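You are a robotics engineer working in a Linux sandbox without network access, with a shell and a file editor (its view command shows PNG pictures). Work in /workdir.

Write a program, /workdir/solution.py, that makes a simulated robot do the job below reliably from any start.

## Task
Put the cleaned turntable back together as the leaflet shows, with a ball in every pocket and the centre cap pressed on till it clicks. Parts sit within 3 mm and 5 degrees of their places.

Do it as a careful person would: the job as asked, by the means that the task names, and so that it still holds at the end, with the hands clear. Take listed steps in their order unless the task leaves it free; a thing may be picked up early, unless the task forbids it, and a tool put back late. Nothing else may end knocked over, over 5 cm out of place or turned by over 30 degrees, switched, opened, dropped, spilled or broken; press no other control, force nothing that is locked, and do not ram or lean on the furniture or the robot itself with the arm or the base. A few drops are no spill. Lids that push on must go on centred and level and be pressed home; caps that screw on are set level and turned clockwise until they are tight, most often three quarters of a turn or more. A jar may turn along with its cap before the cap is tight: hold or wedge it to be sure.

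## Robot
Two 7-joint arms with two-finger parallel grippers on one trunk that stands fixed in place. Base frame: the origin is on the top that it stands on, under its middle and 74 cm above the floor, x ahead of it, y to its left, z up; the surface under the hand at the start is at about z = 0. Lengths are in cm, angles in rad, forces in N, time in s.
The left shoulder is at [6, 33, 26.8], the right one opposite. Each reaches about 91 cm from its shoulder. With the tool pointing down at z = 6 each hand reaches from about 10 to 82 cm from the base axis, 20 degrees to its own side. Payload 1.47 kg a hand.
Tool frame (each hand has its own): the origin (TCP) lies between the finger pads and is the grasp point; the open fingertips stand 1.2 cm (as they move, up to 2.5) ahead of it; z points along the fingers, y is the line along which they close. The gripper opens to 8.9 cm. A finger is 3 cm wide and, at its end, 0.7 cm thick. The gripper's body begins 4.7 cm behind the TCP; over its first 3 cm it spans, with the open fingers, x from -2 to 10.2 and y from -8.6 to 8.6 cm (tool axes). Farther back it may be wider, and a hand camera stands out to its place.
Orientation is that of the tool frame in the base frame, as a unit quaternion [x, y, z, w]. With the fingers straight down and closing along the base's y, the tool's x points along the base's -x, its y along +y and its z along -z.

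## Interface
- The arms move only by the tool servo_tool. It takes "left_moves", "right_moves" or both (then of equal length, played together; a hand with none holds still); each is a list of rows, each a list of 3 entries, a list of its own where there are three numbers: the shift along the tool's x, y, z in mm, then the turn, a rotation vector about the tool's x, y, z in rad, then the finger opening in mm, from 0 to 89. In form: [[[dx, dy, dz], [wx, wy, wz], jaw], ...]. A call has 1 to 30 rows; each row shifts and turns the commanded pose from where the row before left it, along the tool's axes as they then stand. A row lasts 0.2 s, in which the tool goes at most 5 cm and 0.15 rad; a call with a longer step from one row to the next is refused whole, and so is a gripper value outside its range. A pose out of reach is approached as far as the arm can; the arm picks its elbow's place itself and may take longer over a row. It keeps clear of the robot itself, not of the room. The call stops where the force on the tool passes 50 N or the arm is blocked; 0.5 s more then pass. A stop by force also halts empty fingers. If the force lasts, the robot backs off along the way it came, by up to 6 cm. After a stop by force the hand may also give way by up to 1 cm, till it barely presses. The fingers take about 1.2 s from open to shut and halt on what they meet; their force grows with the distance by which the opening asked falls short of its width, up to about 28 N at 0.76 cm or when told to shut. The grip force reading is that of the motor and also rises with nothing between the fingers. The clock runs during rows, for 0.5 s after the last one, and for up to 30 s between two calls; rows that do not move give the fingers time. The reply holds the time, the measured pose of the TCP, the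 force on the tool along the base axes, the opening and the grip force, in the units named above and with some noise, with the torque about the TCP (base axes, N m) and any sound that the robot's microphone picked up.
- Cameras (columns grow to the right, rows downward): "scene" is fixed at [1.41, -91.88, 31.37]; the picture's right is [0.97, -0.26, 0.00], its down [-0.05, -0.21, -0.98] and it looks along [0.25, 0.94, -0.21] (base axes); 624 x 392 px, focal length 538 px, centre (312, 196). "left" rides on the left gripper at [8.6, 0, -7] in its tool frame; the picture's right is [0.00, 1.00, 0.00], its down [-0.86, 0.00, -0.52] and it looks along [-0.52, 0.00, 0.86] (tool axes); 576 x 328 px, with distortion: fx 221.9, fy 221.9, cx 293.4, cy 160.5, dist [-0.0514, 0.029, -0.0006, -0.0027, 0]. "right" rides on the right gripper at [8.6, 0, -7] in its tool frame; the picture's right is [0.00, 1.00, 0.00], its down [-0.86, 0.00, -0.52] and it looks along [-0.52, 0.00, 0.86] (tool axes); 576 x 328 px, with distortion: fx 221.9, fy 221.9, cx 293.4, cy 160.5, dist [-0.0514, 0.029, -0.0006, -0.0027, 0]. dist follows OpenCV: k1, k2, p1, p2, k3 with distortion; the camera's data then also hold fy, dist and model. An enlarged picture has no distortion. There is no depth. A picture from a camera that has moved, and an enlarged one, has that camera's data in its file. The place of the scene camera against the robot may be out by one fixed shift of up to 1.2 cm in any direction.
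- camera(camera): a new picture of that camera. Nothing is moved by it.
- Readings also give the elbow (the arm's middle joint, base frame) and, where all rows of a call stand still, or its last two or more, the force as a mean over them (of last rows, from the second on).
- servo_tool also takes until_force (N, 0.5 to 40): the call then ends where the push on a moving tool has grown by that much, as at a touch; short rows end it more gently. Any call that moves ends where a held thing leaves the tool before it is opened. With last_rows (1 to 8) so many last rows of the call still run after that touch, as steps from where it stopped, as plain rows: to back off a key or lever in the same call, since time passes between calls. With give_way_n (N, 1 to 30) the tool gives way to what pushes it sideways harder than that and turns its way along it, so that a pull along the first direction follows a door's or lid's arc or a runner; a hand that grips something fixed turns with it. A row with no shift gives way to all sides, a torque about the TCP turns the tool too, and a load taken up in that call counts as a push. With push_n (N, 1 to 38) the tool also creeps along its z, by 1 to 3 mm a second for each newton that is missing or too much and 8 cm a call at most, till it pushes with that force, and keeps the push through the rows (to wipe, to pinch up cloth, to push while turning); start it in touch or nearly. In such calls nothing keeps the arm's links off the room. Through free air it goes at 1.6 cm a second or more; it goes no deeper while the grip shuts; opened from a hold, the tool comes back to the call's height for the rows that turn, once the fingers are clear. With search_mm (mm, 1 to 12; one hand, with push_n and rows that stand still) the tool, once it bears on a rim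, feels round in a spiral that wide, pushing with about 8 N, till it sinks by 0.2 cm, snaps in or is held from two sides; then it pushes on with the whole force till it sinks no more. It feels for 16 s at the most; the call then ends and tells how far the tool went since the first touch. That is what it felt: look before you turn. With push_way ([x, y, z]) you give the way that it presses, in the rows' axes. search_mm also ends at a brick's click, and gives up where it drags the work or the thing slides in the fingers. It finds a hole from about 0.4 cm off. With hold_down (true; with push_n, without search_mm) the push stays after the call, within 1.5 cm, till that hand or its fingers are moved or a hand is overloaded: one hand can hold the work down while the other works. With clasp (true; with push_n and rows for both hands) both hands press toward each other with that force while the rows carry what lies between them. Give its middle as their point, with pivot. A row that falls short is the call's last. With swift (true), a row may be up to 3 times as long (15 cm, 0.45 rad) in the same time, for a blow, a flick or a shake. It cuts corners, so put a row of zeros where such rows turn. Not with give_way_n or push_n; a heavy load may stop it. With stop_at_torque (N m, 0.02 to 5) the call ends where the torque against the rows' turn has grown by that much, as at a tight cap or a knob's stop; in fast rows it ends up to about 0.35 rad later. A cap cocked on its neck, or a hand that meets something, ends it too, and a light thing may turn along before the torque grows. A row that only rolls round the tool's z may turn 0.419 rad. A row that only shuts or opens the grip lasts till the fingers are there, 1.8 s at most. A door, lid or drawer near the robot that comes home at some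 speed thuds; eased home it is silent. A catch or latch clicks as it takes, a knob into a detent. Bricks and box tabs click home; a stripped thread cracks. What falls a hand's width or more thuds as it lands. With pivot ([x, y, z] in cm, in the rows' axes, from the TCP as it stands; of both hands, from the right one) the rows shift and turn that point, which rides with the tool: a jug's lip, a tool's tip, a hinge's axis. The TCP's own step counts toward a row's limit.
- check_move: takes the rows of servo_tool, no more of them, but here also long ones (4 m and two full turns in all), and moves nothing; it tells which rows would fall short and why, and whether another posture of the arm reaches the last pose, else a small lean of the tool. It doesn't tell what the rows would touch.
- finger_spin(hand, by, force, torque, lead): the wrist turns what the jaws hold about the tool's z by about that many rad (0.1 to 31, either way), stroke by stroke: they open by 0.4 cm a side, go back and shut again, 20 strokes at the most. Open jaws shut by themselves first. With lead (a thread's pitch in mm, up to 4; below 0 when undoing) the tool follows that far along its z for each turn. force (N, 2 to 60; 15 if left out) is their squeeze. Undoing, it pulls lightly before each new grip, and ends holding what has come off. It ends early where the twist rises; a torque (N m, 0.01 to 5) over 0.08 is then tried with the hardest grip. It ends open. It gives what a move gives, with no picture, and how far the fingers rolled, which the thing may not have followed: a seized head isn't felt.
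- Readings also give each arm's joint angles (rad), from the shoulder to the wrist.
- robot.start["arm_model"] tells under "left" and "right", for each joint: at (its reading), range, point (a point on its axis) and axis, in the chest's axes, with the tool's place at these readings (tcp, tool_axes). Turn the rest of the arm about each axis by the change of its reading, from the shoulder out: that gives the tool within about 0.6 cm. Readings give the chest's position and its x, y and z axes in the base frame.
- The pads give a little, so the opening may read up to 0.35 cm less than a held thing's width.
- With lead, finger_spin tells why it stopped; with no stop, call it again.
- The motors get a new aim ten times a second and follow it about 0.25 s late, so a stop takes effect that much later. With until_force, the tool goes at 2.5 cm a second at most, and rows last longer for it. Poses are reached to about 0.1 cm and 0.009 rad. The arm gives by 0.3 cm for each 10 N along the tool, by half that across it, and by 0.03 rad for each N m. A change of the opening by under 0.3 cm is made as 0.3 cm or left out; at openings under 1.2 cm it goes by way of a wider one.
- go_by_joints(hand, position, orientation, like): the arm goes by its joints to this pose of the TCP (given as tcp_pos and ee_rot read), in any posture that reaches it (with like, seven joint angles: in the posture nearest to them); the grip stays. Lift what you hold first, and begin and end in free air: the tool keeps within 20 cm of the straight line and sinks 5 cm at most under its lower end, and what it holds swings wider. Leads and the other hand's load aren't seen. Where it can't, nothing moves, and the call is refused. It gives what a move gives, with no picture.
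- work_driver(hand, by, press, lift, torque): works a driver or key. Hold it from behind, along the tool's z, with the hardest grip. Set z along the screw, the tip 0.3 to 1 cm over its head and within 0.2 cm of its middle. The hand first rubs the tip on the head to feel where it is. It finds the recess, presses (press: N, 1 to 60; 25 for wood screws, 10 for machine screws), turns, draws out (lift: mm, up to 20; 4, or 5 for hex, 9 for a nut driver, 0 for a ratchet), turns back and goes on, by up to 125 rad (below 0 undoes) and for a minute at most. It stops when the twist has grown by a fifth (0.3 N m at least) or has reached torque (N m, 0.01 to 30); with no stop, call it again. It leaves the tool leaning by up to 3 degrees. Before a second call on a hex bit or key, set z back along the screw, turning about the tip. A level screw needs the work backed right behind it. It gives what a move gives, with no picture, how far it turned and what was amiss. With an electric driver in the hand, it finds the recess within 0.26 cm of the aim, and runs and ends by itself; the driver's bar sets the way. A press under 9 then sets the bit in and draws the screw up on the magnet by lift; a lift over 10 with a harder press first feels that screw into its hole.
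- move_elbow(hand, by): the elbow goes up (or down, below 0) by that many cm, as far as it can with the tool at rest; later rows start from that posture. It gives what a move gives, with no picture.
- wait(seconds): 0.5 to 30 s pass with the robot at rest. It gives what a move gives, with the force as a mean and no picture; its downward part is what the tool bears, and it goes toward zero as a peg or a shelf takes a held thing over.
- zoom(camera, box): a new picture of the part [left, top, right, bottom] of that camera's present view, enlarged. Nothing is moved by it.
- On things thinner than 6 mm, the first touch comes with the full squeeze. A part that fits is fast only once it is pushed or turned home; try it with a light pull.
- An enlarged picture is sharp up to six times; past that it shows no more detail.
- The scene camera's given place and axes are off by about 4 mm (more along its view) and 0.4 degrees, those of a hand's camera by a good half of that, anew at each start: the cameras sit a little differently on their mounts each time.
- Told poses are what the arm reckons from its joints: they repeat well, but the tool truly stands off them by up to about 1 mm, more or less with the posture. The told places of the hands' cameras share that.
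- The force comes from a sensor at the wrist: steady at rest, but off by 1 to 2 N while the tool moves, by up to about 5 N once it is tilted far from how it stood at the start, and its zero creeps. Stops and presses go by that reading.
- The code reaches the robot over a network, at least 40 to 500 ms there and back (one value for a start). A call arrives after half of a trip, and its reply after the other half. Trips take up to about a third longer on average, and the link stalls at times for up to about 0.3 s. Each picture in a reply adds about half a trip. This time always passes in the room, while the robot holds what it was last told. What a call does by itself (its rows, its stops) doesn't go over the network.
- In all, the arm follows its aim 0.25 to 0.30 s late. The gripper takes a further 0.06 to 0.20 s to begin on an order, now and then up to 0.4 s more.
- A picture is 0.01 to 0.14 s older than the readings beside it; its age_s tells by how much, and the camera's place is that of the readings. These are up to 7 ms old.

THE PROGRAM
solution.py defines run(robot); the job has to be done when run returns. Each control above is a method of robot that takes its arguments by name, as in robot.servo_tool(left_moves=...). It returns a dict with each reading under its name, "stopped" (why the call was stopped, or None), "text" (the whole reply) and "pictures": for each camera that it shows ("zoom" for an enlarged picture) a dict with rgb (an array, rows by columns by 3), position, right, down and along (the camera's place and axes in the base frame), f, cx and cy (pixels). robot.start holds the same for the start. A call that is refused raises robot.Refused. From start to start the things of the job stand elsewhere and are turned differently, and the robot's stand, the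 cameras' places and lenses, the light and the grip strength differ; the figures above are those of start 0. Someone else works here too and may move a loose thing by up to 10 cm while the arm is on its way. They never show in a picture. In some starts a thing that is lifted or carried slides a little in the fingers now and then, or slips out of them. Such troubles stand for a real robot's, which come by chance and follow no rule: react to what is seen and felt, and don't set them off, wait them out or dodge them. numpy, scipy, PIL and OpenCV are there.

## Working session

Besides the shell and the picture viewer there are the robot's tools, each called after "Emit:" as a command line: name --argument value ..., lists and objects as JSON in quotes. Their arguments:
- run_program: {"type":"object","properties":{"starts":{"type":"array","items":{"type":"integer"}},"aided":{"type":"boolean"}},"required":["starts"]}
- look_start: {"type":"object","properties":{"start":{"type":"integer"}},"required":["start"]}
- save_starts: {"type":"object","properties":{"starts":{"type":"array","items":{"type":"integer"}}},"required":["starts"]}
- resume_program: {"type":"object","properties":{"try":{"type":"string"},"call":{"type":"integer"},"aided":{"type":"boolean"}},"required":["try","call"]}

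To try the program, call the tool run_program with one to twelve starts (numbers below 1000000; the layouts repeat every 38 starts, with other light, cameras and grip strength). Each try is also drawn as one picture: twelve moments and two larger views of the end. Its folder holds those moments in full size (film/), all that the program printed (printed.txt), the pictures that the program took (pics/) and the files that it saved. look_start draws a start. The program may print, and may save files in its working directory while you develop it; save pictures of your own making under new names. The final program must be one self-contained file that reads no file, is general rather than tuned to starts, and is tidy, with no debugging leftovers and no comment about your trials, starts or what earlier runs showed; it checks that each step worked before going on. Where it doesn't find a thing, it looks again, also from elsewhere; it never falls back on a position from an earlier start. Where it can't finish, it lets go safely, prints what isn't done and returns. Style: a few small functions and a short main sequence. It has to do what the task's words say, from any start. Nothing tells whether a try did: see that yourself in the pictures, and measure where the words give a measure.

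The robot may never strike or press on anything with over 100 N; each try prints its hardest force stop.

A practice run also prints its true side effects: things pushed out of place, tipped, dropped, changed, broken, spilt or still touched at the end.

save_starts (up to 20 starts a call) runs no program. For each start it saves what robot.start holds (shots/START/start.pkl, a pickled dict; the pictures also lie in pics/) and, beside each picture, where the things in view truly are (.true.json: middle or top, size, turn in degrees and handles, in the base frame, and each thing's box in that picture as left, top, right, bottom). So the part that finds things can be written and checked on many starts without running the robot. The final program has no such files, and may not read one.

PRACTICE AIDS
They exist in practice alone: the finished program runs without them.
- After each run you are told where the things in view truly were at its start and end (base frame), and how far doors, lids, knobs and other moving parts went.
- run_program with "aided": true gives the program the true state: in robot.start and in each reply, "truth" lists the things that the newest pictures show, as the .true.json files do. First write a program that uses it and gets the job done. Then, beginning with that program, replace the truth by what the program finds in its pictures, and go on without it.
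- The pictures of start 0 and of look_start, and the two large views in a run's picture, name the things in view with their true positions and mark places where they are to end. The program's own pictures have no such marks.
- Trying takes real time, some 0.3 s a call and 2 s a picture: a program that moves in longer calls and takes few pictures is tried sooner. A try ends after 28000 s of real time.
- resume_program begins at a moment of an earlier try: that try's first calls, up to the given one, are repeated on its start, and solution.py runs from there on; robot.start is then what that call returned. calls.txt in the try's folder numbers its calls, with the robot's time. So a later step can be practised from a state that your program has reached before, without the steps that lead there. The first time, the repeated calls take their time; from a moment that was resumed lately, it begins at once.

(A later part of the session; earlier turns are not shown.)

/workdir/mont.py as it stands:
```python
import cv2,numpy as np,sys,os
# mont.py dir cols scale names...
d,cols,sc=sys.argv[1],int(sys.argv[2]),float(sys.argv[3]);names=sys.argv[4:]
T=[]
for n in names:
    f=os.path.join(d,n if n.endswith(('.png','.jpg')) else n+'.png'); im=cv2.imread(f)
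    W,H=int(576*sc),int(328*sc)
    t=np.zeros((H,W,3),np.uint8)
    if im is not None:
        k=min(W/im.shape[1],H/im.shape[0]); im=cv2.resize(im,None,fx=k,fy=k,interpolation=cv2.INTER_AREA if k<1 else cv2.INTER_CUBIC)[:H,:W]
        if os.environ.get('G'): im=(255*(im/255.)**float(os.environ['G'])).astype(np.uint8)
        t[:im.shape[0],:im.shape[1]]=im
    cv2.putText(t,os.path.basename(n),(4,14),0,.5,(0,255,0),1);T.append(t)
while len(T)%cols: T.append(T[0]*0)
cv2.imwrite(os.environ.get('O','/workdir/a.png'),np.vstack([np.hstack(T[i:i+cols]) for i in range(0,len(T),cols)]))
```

Emit:
run_program --starts '[0,3,6,8,11,14,17,22,24,27,28,36]' --aided true

```text
start 0: the program ran to its end; ended at 85 s after 41 calls; force stops 0; side effects: none; picture: runs/010_start0/film.png
truly, at the start (base frame, cm): brass bush middle [13.5, -14.4, 1.9], turned -151.0 degrees; ball cage middle [25.7, -36.4, 0.7], turned 119.0 degrees; steel ball middle [36.5, -23.6, 0.8], turned -98.0 degrees; steel ball middle [50.3, -30.9, 0.8], turned -175.0 degrees; steel ball middle [45.9, -20.1, 0.8], turned 18.0 degrees; steel ball middle [49.2, -6.8, 0.8], turned 15.0 degrees; steel ball middle [49.1, -25.2, 0.8], turned 95.0 degrees; steel ball middle [32.8, -25.4, 0.8], turned -85.0 degrees; steel ball middle [48.7, -16.3, 0.8], turned -133.0 degrees; steel ball middle [20.5, -9.4, 0.8], turned 110.0 degrees; top race middle [43.7, 5.3, 0.9], turned -107.0 degrees; turntable platter middle [22.9, 10.5, 1.5], turned 14.0 degrees; centre cap middle [19.0, -19.9, 0.6], turned 165.0 degrees; ball holder middle [42.1, -38.5, 0.7], turned -90.0 degrees; leaflet middle [63.5, -13.0, 13.3], turned -90.0 degrees; turntable foot middle [33.6, -13.0, 5.3], turned -90.0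 degrees
truly, at the end (base frame, cm): brass bush middle [13.5, -14.4, 1.9], turned -151.0 degrees; ball cage middle [25.7, -36.4, 0.7], turned 119.0 degrees; steel ball middle [36.5, -23.6, 0.8], turned -98.0 degrees; steel ball middle [50.3, -30.9, 0.8], turned -175.0 degrees; steel ball middle [45.9, -20.1, 0.8], turned 18.0 degrees; steel ball middle [49.2, -6.8, 0.8], turned 15.0 degrees; steel ball middle [49.1, -25.2, 0.8], turned 95.0 degrees; steel ball middle [32.8, -25.4, 0.8], turned -85.0 degrees; steel ball middle [48.7, -16.3, 0.8], turned -133.0 degrees; steel ball middle [20.5, -9.4, 0.8], turned 110.0 degrees; top race middle [43.7, 5.3, 0.9], turned -107.0 degrees; turntable platter middle [22.9, 10.5, 1.5], turned 14.0 degrees; centre cap middle [19.0, -19.9, 0.6], turned 165.0 degrees; heart topper middle [36.8, 53.3, 5.4], turned -90.0 degrees; cake candle middle [31.6, 53.3, 5.0], turned -90.0 degrees; cake candle middle [36.8, 58.5, 5.0], turned -90.0 degrees

start 3: the program ran to its end; ended at 67 s after 41 calls; force stops 0; side effects: none; picture: runs/010_start3/film.png
truly, at the start (base frame, cm): brass bush middle [50.5, -8.5, 1.9], turned 34.0 degrees; ball cage middle [22.5, -16.2, 0.7], turned 80.0 degrees; steel ball middle [35.2, -22.9, 0.8], turned -96.0 degrees; steel ball middle [32.4, -7.0, 0.8], turned 55.0 degrees; steel ball middle [33.4, 0.8, 0.8], turned -59.0 degrees; steel ball middle [43.4, 5.2, 0.8], turned 64.0 degrees; steel ball middle [49.7, 20.5, 0.8], turned -153.0 degrees; steel ball middle [41.7, -24.7, 0.8], turned -68.0 degrees; steel ball middle [21.5, 3.8, 0.8], turned -177.0 degrees; steel ball middle [57.1, -14.6, 0.8], turned 115.0 degrees; top race middle [45.3, 33.5, 0.9],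 turned -80.0 degrees; turntable platter middle [24.6, 44.7, 1.5], turned -180.0 degrees; turntable foot middle [33.6, 17.0, 5.3], turned -90.0 degrees; leaflet middle [63.5, 17.0, 13.3], turned -90.0 degrees; ball holder middle [42.1, -8.5, 0.7], turned -90.0 degrees
truly, at the end (base frame, cm): brass bush middle [50.5, -8.5, 1.9], turned 34.0 degrees; ball cage middle [22.5, -16.2, 0.7], turned 80.0 degrees; steel ball middle [35.2, -22.9, 0.8], turned -96.0 degrees; steel ball middle [32.4, -7.0, 0.8], turned 55.0 degrees; steel ball middle [33.4, 0.8, 0.8], turned -59.0 degrees; steel ball middle [43.4, 5.2, 0.8], turned 64.0 degrees; steel ball middle [49.7, 20.5, 0.8], turned -153.0 degrees; steel ball middle [41.7, -24.7, 0.8], turned -68.0 degrees; steel ball middle [21.5, 3.8, 0.8], turned -177.0 degrees; steel ball middle [57.1, -14.6, 0.8], turned 115.0 degrees; top race middle [45.3, 33.5, 0.9], turned -80.0 degrees; turntable platter middle [24.6, 44.7, 1.5], turned -180.0 degrees; centre cap middle [16.8, 21.4, 0.6], turned 78.0 degrees; chocolate brownie middle [30.6, -60.0, 1.1], turned -96.0 degrees; turntable foot middle [33.6, 17.0, 5.3], turned -90.0 degrees

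start 6: the program ran to its end; ended at 74 s after 48 calls; force stops 0; side effects: none; picture: runs/010_start6/film.png
truly, at the start (base frame, cm): brass bush middle [13.1, -16.8, 1.9], turned -69.0 degrees; ball cage middle [23.5, -52.1, 0.7], turned 8.0 degrees; steel ball middle [39.6, -33.6, 0.8], turned 11.0 degrees; steel ball middle [33.7, -42.8, 0.8], turned -43.0 degrees; steel ball middle [29.3, -36.3, 0.8], turned 88.0 degrees; steel ball middle [53.2, -48.2, 0.8], turned -87.0 degrees; steel ball middle [49.6, -27.7, 0.8], turned 137.0 degrees; steel ball middle [46.6, -20.1, 0.8], turned 16.0 degrees; steel ball middle [53.3, -56.1, 0.8], turned -75.0 degrees; top race middle [44.6, -8.5, 0.9], turned -90.0 degrees; turntable platter middle [21.0, 6.8, 1.5], turned 38.0 degrees; centre cap middle [49.5, 2.8, 0.6], turned -143.0 degrees; turntable foot middle [33.6, -23.0, 5.3], turned -90.0 degrees; ball holder middle [42.1, -48.5, 0.7], turned -90.0 degrees; leaflet middle [62.7, -22.2, 13.3], turned -88.0 degrees
truly, at the end (base frame, cm): brass bush middle [13.1, -16.8, 1.9], turned -69.0 degrees; ball cage middle [18.4, -50.4, 0.7], turned 8.0 degrees; steel ball middle [39.6, -33.6, 0.8], turned 11.0 degrees; steel ball middle [33.7, -42.8, 0.8], turned -43.0 degrees; steel ball middle [29.3, -36.3, 0.8], turned 88.0 degrees; steel ball middle [53.2, -48.2, 0.8], turned -87.0 degrees; steel ball middle [49.6, -27.7, 0.8], turned 137.0 degrees; steel ball middle [9.9, -22.6, 0.8], turned 55.0 degrees; steel ball middle [46.6, -20.1, 0.8], turned 16.0 degrees; steel ball middle [53.3, -56.1, 0.8], turned -75.0 degrees; top race middle [44.6, -8.5, 0.9], turned -90.0 degrees; turntable platter middle [21.0, 6.8, 1.5], turned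 38.0 degrees; centre cap middle [49.5, 2.8, 0.6], turned -143.0 degrees; heart topper middle [36.8, 43.3, 5.4], turned -90.0 degrees; cake candle middle [36.8, 48.5, 5.0], turned -90.0 degrees; cake candle middle [31.6, 43.3, 5.0], turned -90.0 degrees

start 8: the program ran to its end; ended at 76 s after 41 calls; force stops 0; side effects: none; picture: runs/010_start8/film.png
truly, at the start (base frame, cm): brass bush middle [14.6, 23.6, 1.9], turned -102.0 degrees; ball cage middle [19.9, -13.5, 0.7], turned 98.0 degrees; steel ball middle [31.9, -2.0, 0.8], turned 161.0 degrees; steel ball middle [28.4, 3.5, 0.8], turned -133.0 degrees; steel ball middle [54.6, -13.1, 0.8], turned 70.0 degrees; steel ball middle [43.9, 14.4, 0.8], turned 138.0 degrees; steel ball middle [59.5, -6.6, 0.8], turned 0.0 degrees; steel ball middle [33.4, -20.9, 0.8], turned -54.0 degrees; steel ball middle [37.2, 6.1, 0.8], turned -88.0 degrees; steel ball middle [39.5, -22.2, 0.8], turned 90.0 degrees; top race middle [41.4, 34.8, 0.9], turned -66.0 degrees; turntable platter middle [39.3, 58.7, 1.5], turned 21.0 degrees; centre cap middle [22.8, 20.0, 0.6], turned -86.0 degrees; ball holder middle [42.1, -8.5, 0.7], turned -90.0 degrees; turntable foot middle [33.6, 17.0, 5.3], turned -90.0 degrees; leaflet middle [62.0, 21.7, 13.3], turned -92.0 degrees
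truly, at the end (base frame, cm): brass bush middle [14.6, 23.6, 1.9], turned -102.0 degrees; ball cage middle [19.9, -13.5, 0.7], turned 98.0 degrees; steel ball middle [31.9, -2.0, 0.8], turned 161.0 degrees; steel ball middle [28.4, 3.5, 0.8], turned -133.0 degrees; steel ball middle [54.6, -13.1, 0.8], turned 70.0 degrees; steel ball middle [43.9, 14.4, 0.8], turned 138.0 degrees; steel ball middle [59.5, -6.6, 0.8], turned 0.0 degrees; steel ball middle [33.4, -20.9, 0.8], turned -54.0 degrees; steel ball middle [37.2, 6.1, 0.8], turned -88.0 degrees; steel ball middle [39.5, -22.2, 0.8], turned 90.0 degrees; top race middle [41.4, 34.8, 0.9], turned -66.0 degrees; turntable platter middle [39.3, 58.7, 1.5], turned 21.0 degrees; centre cap middle [22.8, 20.0, 0.6], turned -86.0 degrees; chocolate brownie middle [30.6, -60.0, 1.1], turned -96.0 degrees; turntable foot middle [33.6, 17.0, 5.3], turned -90.0 degrees; leaflet middle [62.0, 21.7, 13.3], turned -92.0 degrees

start 11: the program ran to its end; ended at 112 s after 62 calls; force stops 0; side effects: none; picture: runs/010_start11/film.png
truly, at the start (base frame, cm): brass bush middle [46.5, -21.1, 1.9], turned 29.0 degrees; ball cage middle [16.2, -6.3, 0.7], turned -91.0 degrees; steel ball middle [15.8, -20.3, 0.8], turned 79.0 degrees; steel ball middle [24.8, 0.7, 0.8], turned -153.0 degrees; steel ball middle [41.3, 0.0, 0.8], turned 97.0 degrees; steel ball middle [8.5, 11.0, 0.8], turned 98.0 degrees; steel ball middle [20.0, -24.8, 0.8], turned -43.0 degrees; steel ball middle [29.3, -5.0, 0.8], turned -161.0 degrees; steel ball middle [33.4, 1.1, 0.8], turned -175.0 degrees; steel ball middle [47.1, -16.4, 0.8], turned -169.0 degrees; top race middle [34.5, 28.9, 0.9], turned -25.0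 degrees; turntable platter middle [19.6, 48.2, 1.5], turned -91.0 degrees; centre cap middle [41.4, 11.7, 0.6], turned 138.0 degrees; leaflet middle [57.5, 9.3, 13.3], turned -90.0 degrees; turntable foot middle [28.6, 12.0, 5.3], turned -90.0 degrees; ball holder middle [37.1, -13.5, 0.7], turned -90.0 degrees
truly, at the end (base frame, cm): brass bush middle [46.5, -21.1, 1.9], turned 29.0 degrees; ball cage middle [16.2, -6.3, 0.7], turned -91.0 degrees; steel ball middle [15.8, -20.3, 0.8], turned 79.0 degrees; steel ball middle [24.8, 0.7, 0.8], turned -153.0 degrees; steel ball middle [41.3, 0.0, 0.8], turned 97.0 degrees; steel ball middle [8.5, 11.0, 0.8], turned 98.0 degrees; steel ball middle [20.0, -24.8, 0.8], turned -43.0 degrees; steel ball middle [29.3, -5.0, 0.8], turned -161.0 degrees; steel ball middle [33.4, 1.1, 0.8], turned -175.0 degrees; steel ball middle [47.1, -16.4, 0.8], turned -169.0 degrees; top race middle [34.5, 28.9, 0.9], turned -25.0 degrees; turntable platter middle [19.6, 48.2, 1.5], turned -91.0 degrees; centre cap middle [41.4, 11.7, 0.6], turned 138.0 degrees; chocolate brownie middle [25.6, -65.0, 1.1], turned -96.0 degrees

start 14: the program ran to its end; ended at 77 s after 48 calls; force stops 0; side effects: none; picture: runs/010_start14/film.png
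truly, at the start (base frame, cm): ball cage middle [23.9, -21.1, 0.7], turned 1.0 degrees; steel ball middle [32.9, -20.8, 0.8], turned -119.0 degrees; steel ball middle [45.5, -12.9, 0.8], turned 167.0 degrees; steel ball middle [31.1, -34.0, 0.8], turned -105.0 degrees; steel ball middle [44.6, -43.2, 0.8], turned 176.0 degrees; steel ball middle [22.3, -12.0, 0.8], turned 74.0 degrees; steel ball middle [46.2, -5.3, 0.8], turned -146.0 degrees; steel ball middle [52.4, -26.8, 0.8], turned 15.0 degrees; steel ball middle [50.5, -10.0, 0.8], turned -120.0 degrees; top race middle [37.3, 13.5, 0.9], turned -96.0 degrees; turntable platter middle [46.5, 35.5, 1.5], turned 105.0 degrees; centre cap middle [15.0, 0.9, 0.6], turned -113.0 degrees; leaflet middle [63.5, -3.0, 13.3], turned -90.0 degrees; turntable foot middle [33.6, -3.0, 5.3], turned -90.0 degrees; ball holder middle [42.1, -28.5, 0.7], turned -90.0 degrees
truly, at the end (base frame, cm): brass bush middle [5.1, -9.8, 1.9], turned 80.0 degrees; ball cage middle [23.9, -21.1, 0.7], turned 1.0 degrees; steel ball middle [32.9, -20.8, 0.8], turned -119.0 degrees; steel ball middle [45.5, -12.9, 0.8], turned 167.0 degrees; steel ball middle [31.1, -34.0, 0.8], turned -105.0 degrees; steel ball middle [44.6, -43.2, 0.8], turned 176.0 degrees; steel ball middle [22.3, -12.0, 0.8], turned 74.0 degrees; steel ball middle [46.2, -5.3, 0.8], turned -146.0 degrees; steel ball middle [52.4, -26.8, 0.8], turned 15.0 degrees; steel ball middle [50.5, -10.0, 0.8], turned -120.0 degrees; top race middle [37.3, 13.5, 0.9], turned -96.0 degrees; turntable platter middle [46.5, 35.5, 1.5], turned 105.0 degrees; centre cap middle [15.0, 0.9, 0.6], turned -113.0 degrees; heart topper middle [36.8, 63.3, 5.4], turned -90.0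 degrees; cake candle middle [31.6, 63.3, 5.0], turned -90.0 degrees; sugar rose middle [26.4, 63.3, 2.7], turned -90.0 degrees

start 17: the program ran to its end; ended at 86 s after 48 calls; force stops 0; side effects: none; picture: runs/010_start17/film.png
truly, at the start (base frame, cm): brass bush middle [49.7, 3.9, 1.9], turned -26.0 degrees; ball cage middle [27.8, -4.9, 0.7], turned -62.0 degrees; steel ball middle [24.9, -15.3, 0.8], turned -23.0 degrees; steel ball middle [50.5, -6.5, 0.8], turned -156.0 degrees; steel ball middle [50.8, -2.4, 0.8], turned -111.0 degrees; steel ball middle [8.2, 0.1, 0.8], turned -91.0 degrees; steel ball middle [18.9, 22.2, 0.8], turned 144.0 degrees; steel ball middle [21.2, -16.4, 0.8], turned -92.0 degrees; steel ball middle [38.7, -24.3, 0.8], turned 141.0 degrees; steel ball middle [47.7, 18.1, 0.8], turned -6.0 degrees; top race middle [46.1, 33.9, 0.9], turned -99.0 degrees; turntable platter middle [18.7, 54.1, 1.5], turned -53.0 degrees; centre cap middle [30.5, 29.9, 0.6], turned 84.0 degrees; ball holder middle [42.1, -8.5, 0.7], turned -90.0 degrees; turntable foot middle [33.6, 17.0, 5.3], turned -90.0 degrees; leaflet middle [63.5, 17.0, 13.3], turned -90.0 degrees
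truly, at the end (base frame, cm): brass bush middle [49.7, 3.9, 1.9], turned -26.0 degrees; ball cage middle [21.4, 0.6, 0.7], turned -62.0 degrees; steel ball middle [24.9, -15.3, 0.8], turned -23.0 degrees; steel ball middle [50.5, -6.5, 0.8], turned -156.0 degrees; steel ball middle [50.8, -2.4, 0.8], turned -111.0 degrees; steel ball middle [8.2, 0.1, 0.8], turned -91.0 degrees; steel ball middle [18.9, 22.2, 0.8], turned 144.0 degrees; steel ball middle [21.2, -16.4, 0.8], turned -92.0 degrees; steel ball middle [38.7, -24.3, 0.8], turned 141.0 degrees; steel ball middle [47.7, 18.1, 0.8], turned -6.0 degrees; top race middle [46.1, 33.9, 0.9], turned -99.0 degrees; turntable platter middle [18.7, 54.1, 1.5], turned -53.0 degrees; centre cap middle [30.5, 29.9, 0.6], turned 84.0 degrees; chocolate brownie middle [30.6, -60.0, 1.1], turned -96.0 degrees; turntable foot middle [33.6, 17.0, 5.3], turned -90.0 degrees

start 22: the program ran to its end; ended at 68 s after 41 calls; force stops 0; side effects: none; picture: runs/010_start22/film.png
truly, at the start (base frame, cm): brass bush middle [49.7, -32.7, 1.9], turned -25.0 degrees; ball cage middle [13.9, -45.3, 0.7], turned 10.0 degrees; steel ball middle [53.0, -51.8, 0.8], turned 160.0 degrees; steel ball middle [37.2, -64.7, 0.8], turned 96.0 degrees; steel ball middle [44.7, -35.7, 0.8], turned 46.0 degrees; steel ball middle [18.6, -32.6, 0.8], turned -178.0 degrees; steel ball middle [24.3, -40.5, 0.8], turned -56.0 degrees; steel ball middle [28.5, -45.9, 0.8], turned -85.0 degrees; steel ball middle [50.2, -19.8, 0.8], turned 120.0 degrees; steel ball middle [53.5, -61.3, 0.8], turned -61.0 degrees; top race middle [44.5, -8.2, 0.9], turned -91.0 degrees; turntable platter middle [23.1, 7.5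, 1.5], turned -66.0 degrees; centre cap middle [20.1, -18.2, 0.6], turned -88.0 degrees; turntable foot middle [33.6, -23.0, 5.3], turned -90.0 degrees; leaflet middle [62.9, -23.7, 13.3], turned -90.0 degrees
truly, at the end (base frame, cm): brass bush middle [49.7, -32.7, 1.9], turned -25.0 degrees; ball cage middle [13.9, -45.3, 0.7], turned 10.0 degrees; steel ball middle [53.0, -51.8, 0.8], turned 160.0 degrees; steel ball middle [37.2, -64.7, 0.8], turned 96.0 degrees; steel ball middle [44.7, -35.7, 0.8], turned 46.0 degrees; steel ball middle [18.6, -32.6, 0.8], turned -178.0 degrees; steel ball middle [24.3, -40.5, 0.8], turned -56.0 degrees; steel ball middle [28.5, -45.9, 0.8], turned -85.0 degrees; steel ball middle [53.5, -61.3, 0.8], turned -61.0 degrees; top race middle [44.5, -8.2, 0.9], turned -91.0 degrees; turntable platter middle [23.1, 7.5, 1.5], turned -66.0 degrees; centre cap middle [20.1, -18.2, 0.6], turned -88.0 degrees; heart topper middle [36.8, 43.3, 5.4], turned -90.0 degrees; cake candle middle [36.8, 48.5, 5.0], turned -90.0 degrees; cake candle middle [31.6, 43.3, 5.0], turned -90.0 degrees; cake candle middle [31.6, 48.5, 5.0], turned -90.0 degrees

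start 24: the program ran to its end; ended at 92 s after 55 calls; force stops 0; side effects: none; picture: runs/010_start24/film.png
truly, at the start (base frame, cm): brass bush middle [23.6, -5.1, 1.9], turned 1.0 degrees; ball cage middle [4.8, -13.8, 0.7], turned 162.0 degrees; steel ball middle [33.8, 2.3, 0.8], turned -24.0 degrees; steel ball middle [38.7, 4.1, 0.8], turned -67.0 degrees; steel ball middle [40.5, -12.3, 0.8], turned 64.0 degrees; steel ball middle [32.5, -36.6, 0.8], turned -132.0 degrees; steel ball middle [33.2, -5.9, 0.8], turned 122.0 degrees; steel ball middle [50.3, -18.2, 0.8], turned 135.0 degrees; steel ball middle [14.8, -3.5, 0.8], turned -100.0 degrees; steel ball middle [21.7, -30.0, 0.8], turned -146.0 degrees; top race middle [34.0, 23.7, 0.9], turned -112.0 degrees; turntable platter middle [36.4, 45.1, 1.5], turned -71.0 degrees; centre cap middle [39.7, 12.8, 0.6], turned -138.0 degrees; ball holder middle [32.1, -18.5, 0.7], turned -90.0 degrees; leaflet middle [53.5, 7.0, 13.3], turned -90.0 degrees; turntable foot middle [23.6, 7.0, 5.3], turned -90.0 degrees
truly, at the end (base frame, cm): brass bush middle [23.6, -5.1, 1.9], turned 1.0 degrees; ball cage middle [4.8, -13.8, 0.7], turned 162.0 degrees; steel ball middle [33.8, 2.3, 0.8], turned -24.0 degrees; steel ball middle [38.7, 4.1, 0.8], turned -67.0 degrees; steel ball middle [40.5, -12.3, 0.8], turned 64.0 degrees; steel ball middle [32.5, -36.6, 0.8], turned -132.0 degrees; steel ball middle [33.2, -5.9, 0.8], turned 122.0 degrees; steel ball middle [50.3, -18.2, 0.8], turned 135.0 degrees; steel ball middle [14.8, -3.5, 0.8], turned -100.0 degrees; steel ball middle [21.7, -30.0, 0.8], turned -146.0 degrees; top race middle [34.0, 23.7, 0.9], turned -112.0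 degrees; turntable platter middle [36.4, 45.1, 1.5], turned -71.0 degrees; centre cap middle [39.7, 12.8, 0.6], turned -138.0 degrees; heart topper middle [26.8, 73.3, 5.4], turned -90.0 degrees; cake candle middle [21.6, 73.3, 5.0], turned -90.0 degrees; ball holder middle [32.1, -18.5, 0.7], turned -90.0 degrees

start 27: the program ran to its end; ended at 90 s after 48 calls; force stops 0; side effects: none; picture: runs/010_start27/film.png
truly, at the start (base frame, cm): brass bush middle [18.1, -24.1, 1.9], turned 27.0 degrees; ball cage middle [28.0, -22.0, 0.7], turned 74.0 degrees; steel ball middle [48.6, 8.6, 0.8], turned -123.0 degrees; steel ball middle [21.2, 12.4, 0.8], turned -54.0 degrees; steel ball middle [28.5, -10.0, 0.8], turned -64.0 degrees; steel ball middle [42.0, -5.4, 0.8], turned 44.0 degrees; steel ball middle [45.4, -36.8, 0.8], turned 131.0 degrees; steel ball middle [20.0, -12.2, 0.8], turned 128.0 degrees; steel ball middle [46.9, -32.6, 0.8], turned 15.0 degrees; steel ball middle [55.0, -22.3, 0.8], turned 18.0 degrees; top race middle [35.2, 23.2, 0.9], turned -106.0 degrees; turntable platter middle [39.3, 46.0, 1.5], turned 159.0 degrees; centre cap middle [18.0, -1.9, 0.6], turned 121.0 degrees; leaflet middle [63.1, 4.7, 13.3], turned -91.0 degrees; chocolate brownie middle [30.6, -70.0, 1.1], turned -96.0 degrees; turntable foot middle [33.6, 7.0, 5.3], turned -90.0 degrees
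truly, at the end (base frame, cm): brass bush middle [18.1, -24.1, 1.9], turned 27.0 degrees; ball cage middle [28.0, -22.0, 0.7], turned 74.0 degrees; steel ball middle [48.6, 8.6, 0.8], turned -123.0 degrees; steel ball middle [21.2, 12.4, 0.8], turned -54.0 degrees; steel ball middle [28.5, -10.0, 0.8], turned -64.0 degrees; steel ball middle [42.0, -5.4, 0.8], turned 44.0 degrees; steel ball middle [45.4, -36.8, 0.8], turned 131.0 degrees; steel ball middle [20.0, -12.2, 0.8], turned 128.0 degrees; steel ball middle [46.9, -32.6, 0.8], turned 15.0 degrees; steel ball middle [55.0, -22.3, 0.8], turned 18.0 degrees; top race middle [35.2, 23.2, 0.9], turned -106.0 degrees; turntable platter middle [39.3, 46.0, 1.5], turned 159.0 degrees; centre cap middle [18.0, -1.9, 0.6], turned 121.0 degrees; chocolate brownie middle [30.6, -70.0, 1.1], turned -96.0 degrees; ball holder middle [42.1, -18.5, 0.7], turned -90.0 degrees

start 28: the program ran to its end; ended at 97 s after 48 calls; force stops 0; side effects: none; picture: runs/010_start28/film.png
truly, at the start (base frame, cm): brass bush middle [23.3, 3.4, 1.9], turned -41.0 degrees; ball cage middle [18.5, -7.3, 0.7], turned -77.0 degrees; steel ball middle [10.8, 14.5, 0.8], turned 60.0 degrees; steel ball middle [36.6, 13.4, 0.8], turned -83.0 degrees; steel ball middle [18.6, -24.1, 0.8], turned -39.0 degrees; steel ball middle [34.9, 7.5, 0.8], turned 137.0 degrees; steel ball middle [19.6, -17.2, 0.8], turned 148.0 degrees; steel ball middle [28.4, 4.4, 0.8], turned 149.0 degrees; steel ball middle [34.7, 2.3, 0.8], turned 119.0 degrees; steel ball middle [26.9, -20.6, 0.8], turned -106.0 degrees; top race middle [27.2, 33.5, 0.9], turned -98.0 degrees; turntable platter middle [23.4, 57.5, 1.5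], turned -84.0 degrees; centre cap middle [2.8, 12.1, 0.6], turned -33.0 degrees; leaflet middle [51.6, 11.7, 13.3], turned -89.0 degrees; turntable foot middle [23.6, 17.0, 5.3], turned -90.0 degrees; ball holder middle [32.1, -8.5, 0.7], turned -90.0 degrees
truly, at the end (base frame, cm): brass bush middle [23.3, 3.4, 1.9], turned -41.0 degrees; ball cage middle [18.5, -7.3, 0.7], turned -77.0 degrees; steel ball middle [10.8, 14.5, 0.8], turned 60.0 degrees; steel ball middle [36.6, 13.4, 0.8], turned -83.0 degrees; steel ball middle [18.6, -24.1, 0.8], turned -39.0 degrees; steel ball middle [34.9, 7.5, 0.8], turned 137.0 degrees; steel ball middle [19.6, -17.2, 0.8], turned 148.0 degrees; steel ball middle [28.4, 4.4, 0.8], turned 149.0 degrees; steel ball middle [34.7, 2.3, 0.8], turned 119.0 degrees; steel ball middle [26.9, -20.6, 0.8], turned -106.0 degrees; top race middle [27.2, 33.5, 0.9], turned -98.0 degrees; turntable platter middle [23.4, 57.5, 1.5], turned -84.0 degrees; centre cap middle [2.8, 12.1, 0.6], turned -33.0 degrees; chocolate brownie middle [20.6, -60.0, 1.1], turned -96.0 degrees; turntable foot middle [23.6, 17.0, 5.3], turned -90.0 degrees

start 36: the program ran to its end; ended at 75 s after 48 calls; force stops 0; side effects: none; picture: runs/010_start36/film.png
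truly, at the start (base frame, cm): brass bush middle [49.7, 12.3, 1.9], turned 137.0 degrees; ball cage middle [18.6, -9.1, 0.7], turned 49.0 degrees; steel ball middle [43.5, 5.7, 0.8], turned 68.0 degrees; steel ball middle [14.3, 17.3, 0.8], turned -165.0 degrees; steel ball middle [26.9, 3.7, 0.8], turned 57.0 degrees; steel ball middle [33.7, 5.3, 0.8], turned 30.0 degrees; steel ball middle [36.5, -24.5, 0.8], turned -159.0 degrees; steel ball middle [43.8, 14.6, 0.8], turned 4.0 degrees; steel ball middle [39.7, 3.9, 0.8], turned -177.0 degrees; steel ball middle [47.0, -19.9, 0.8], turned 136.0 degrees; top race middle [45.2, 34.4, 0.9], turned -83.0 degrees; turntable platter middle [28.6, 55.7, 1.5], turned 150.0 degrees; centre cap middle [28.3, 35.6, 0.6], turned -35.0 degrees; turntable foot middle [33.6, 17.0, 5.3], turned -90.0 degrees; leaflet middle [63.1, 18.4, 13.3], turned -91.0 degrees; ball holder middle [42.1, -8.5, 0.7], turned -90.0 degrees
truly, at the end (base frame, cm): brass bush middle [49.7, 12.3, 1.9], turned 137.0 degrees; ball cage middle [18.6, -9.1, 0.7], turned 49.0 degrees; steel ball middle [43.5, 5.7, 0.8], turned 68.0 degrees; steel ball middle [14.3, 17.3, 0.8], turned -165.0 degrees; steel ball middle [26.9, 3.7, 0.8], turned 57.0 degrees; steel ball middle [33.7, 5.3, 0.8], turned 30.0 degrees; steel ball middle [36.5, -24.5, 0.8], turned -159.0 degrees; steel ball middle [43.8, 14.6, 0.8], turned 4.0 degrees; steel ball middle [39.7, 3.9, 0.8], turned -177.0 degrees; steel ball middle [47.0, -19.9, 0.8], turned 136.0 degrees; top race middle [45.2, 34.4, 0.9], turned -83.0 degrees; turntable platter middle [28.6, 55.7, 1.5], turned 150.0 degrees; centre cap middle [28.3, 35.6, 0.6], turned -35.0 degrees; chocolate brownie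 middle [30.6, -60.0, 1.1], turned -96.0 degrees; turntable foot middle [33.6, 17.0, 5.3], turned -90.0 degrees
```

```bash
cd /workdir; ls runs; python3 mont.py runs 4 .85 010_start{3,22,24}/sv{0,1,2,3,4,5,6,7}
```

```text
002_start1
004_start0
005_start0
006_start0
007_start0
008_start1
009_start2
009_start5
010_start0
010_start11
010_start14
010_start17
010_start22
010_start24
010_start27
010_start28
010_start3
010_start36
010_start6
010_start8
```

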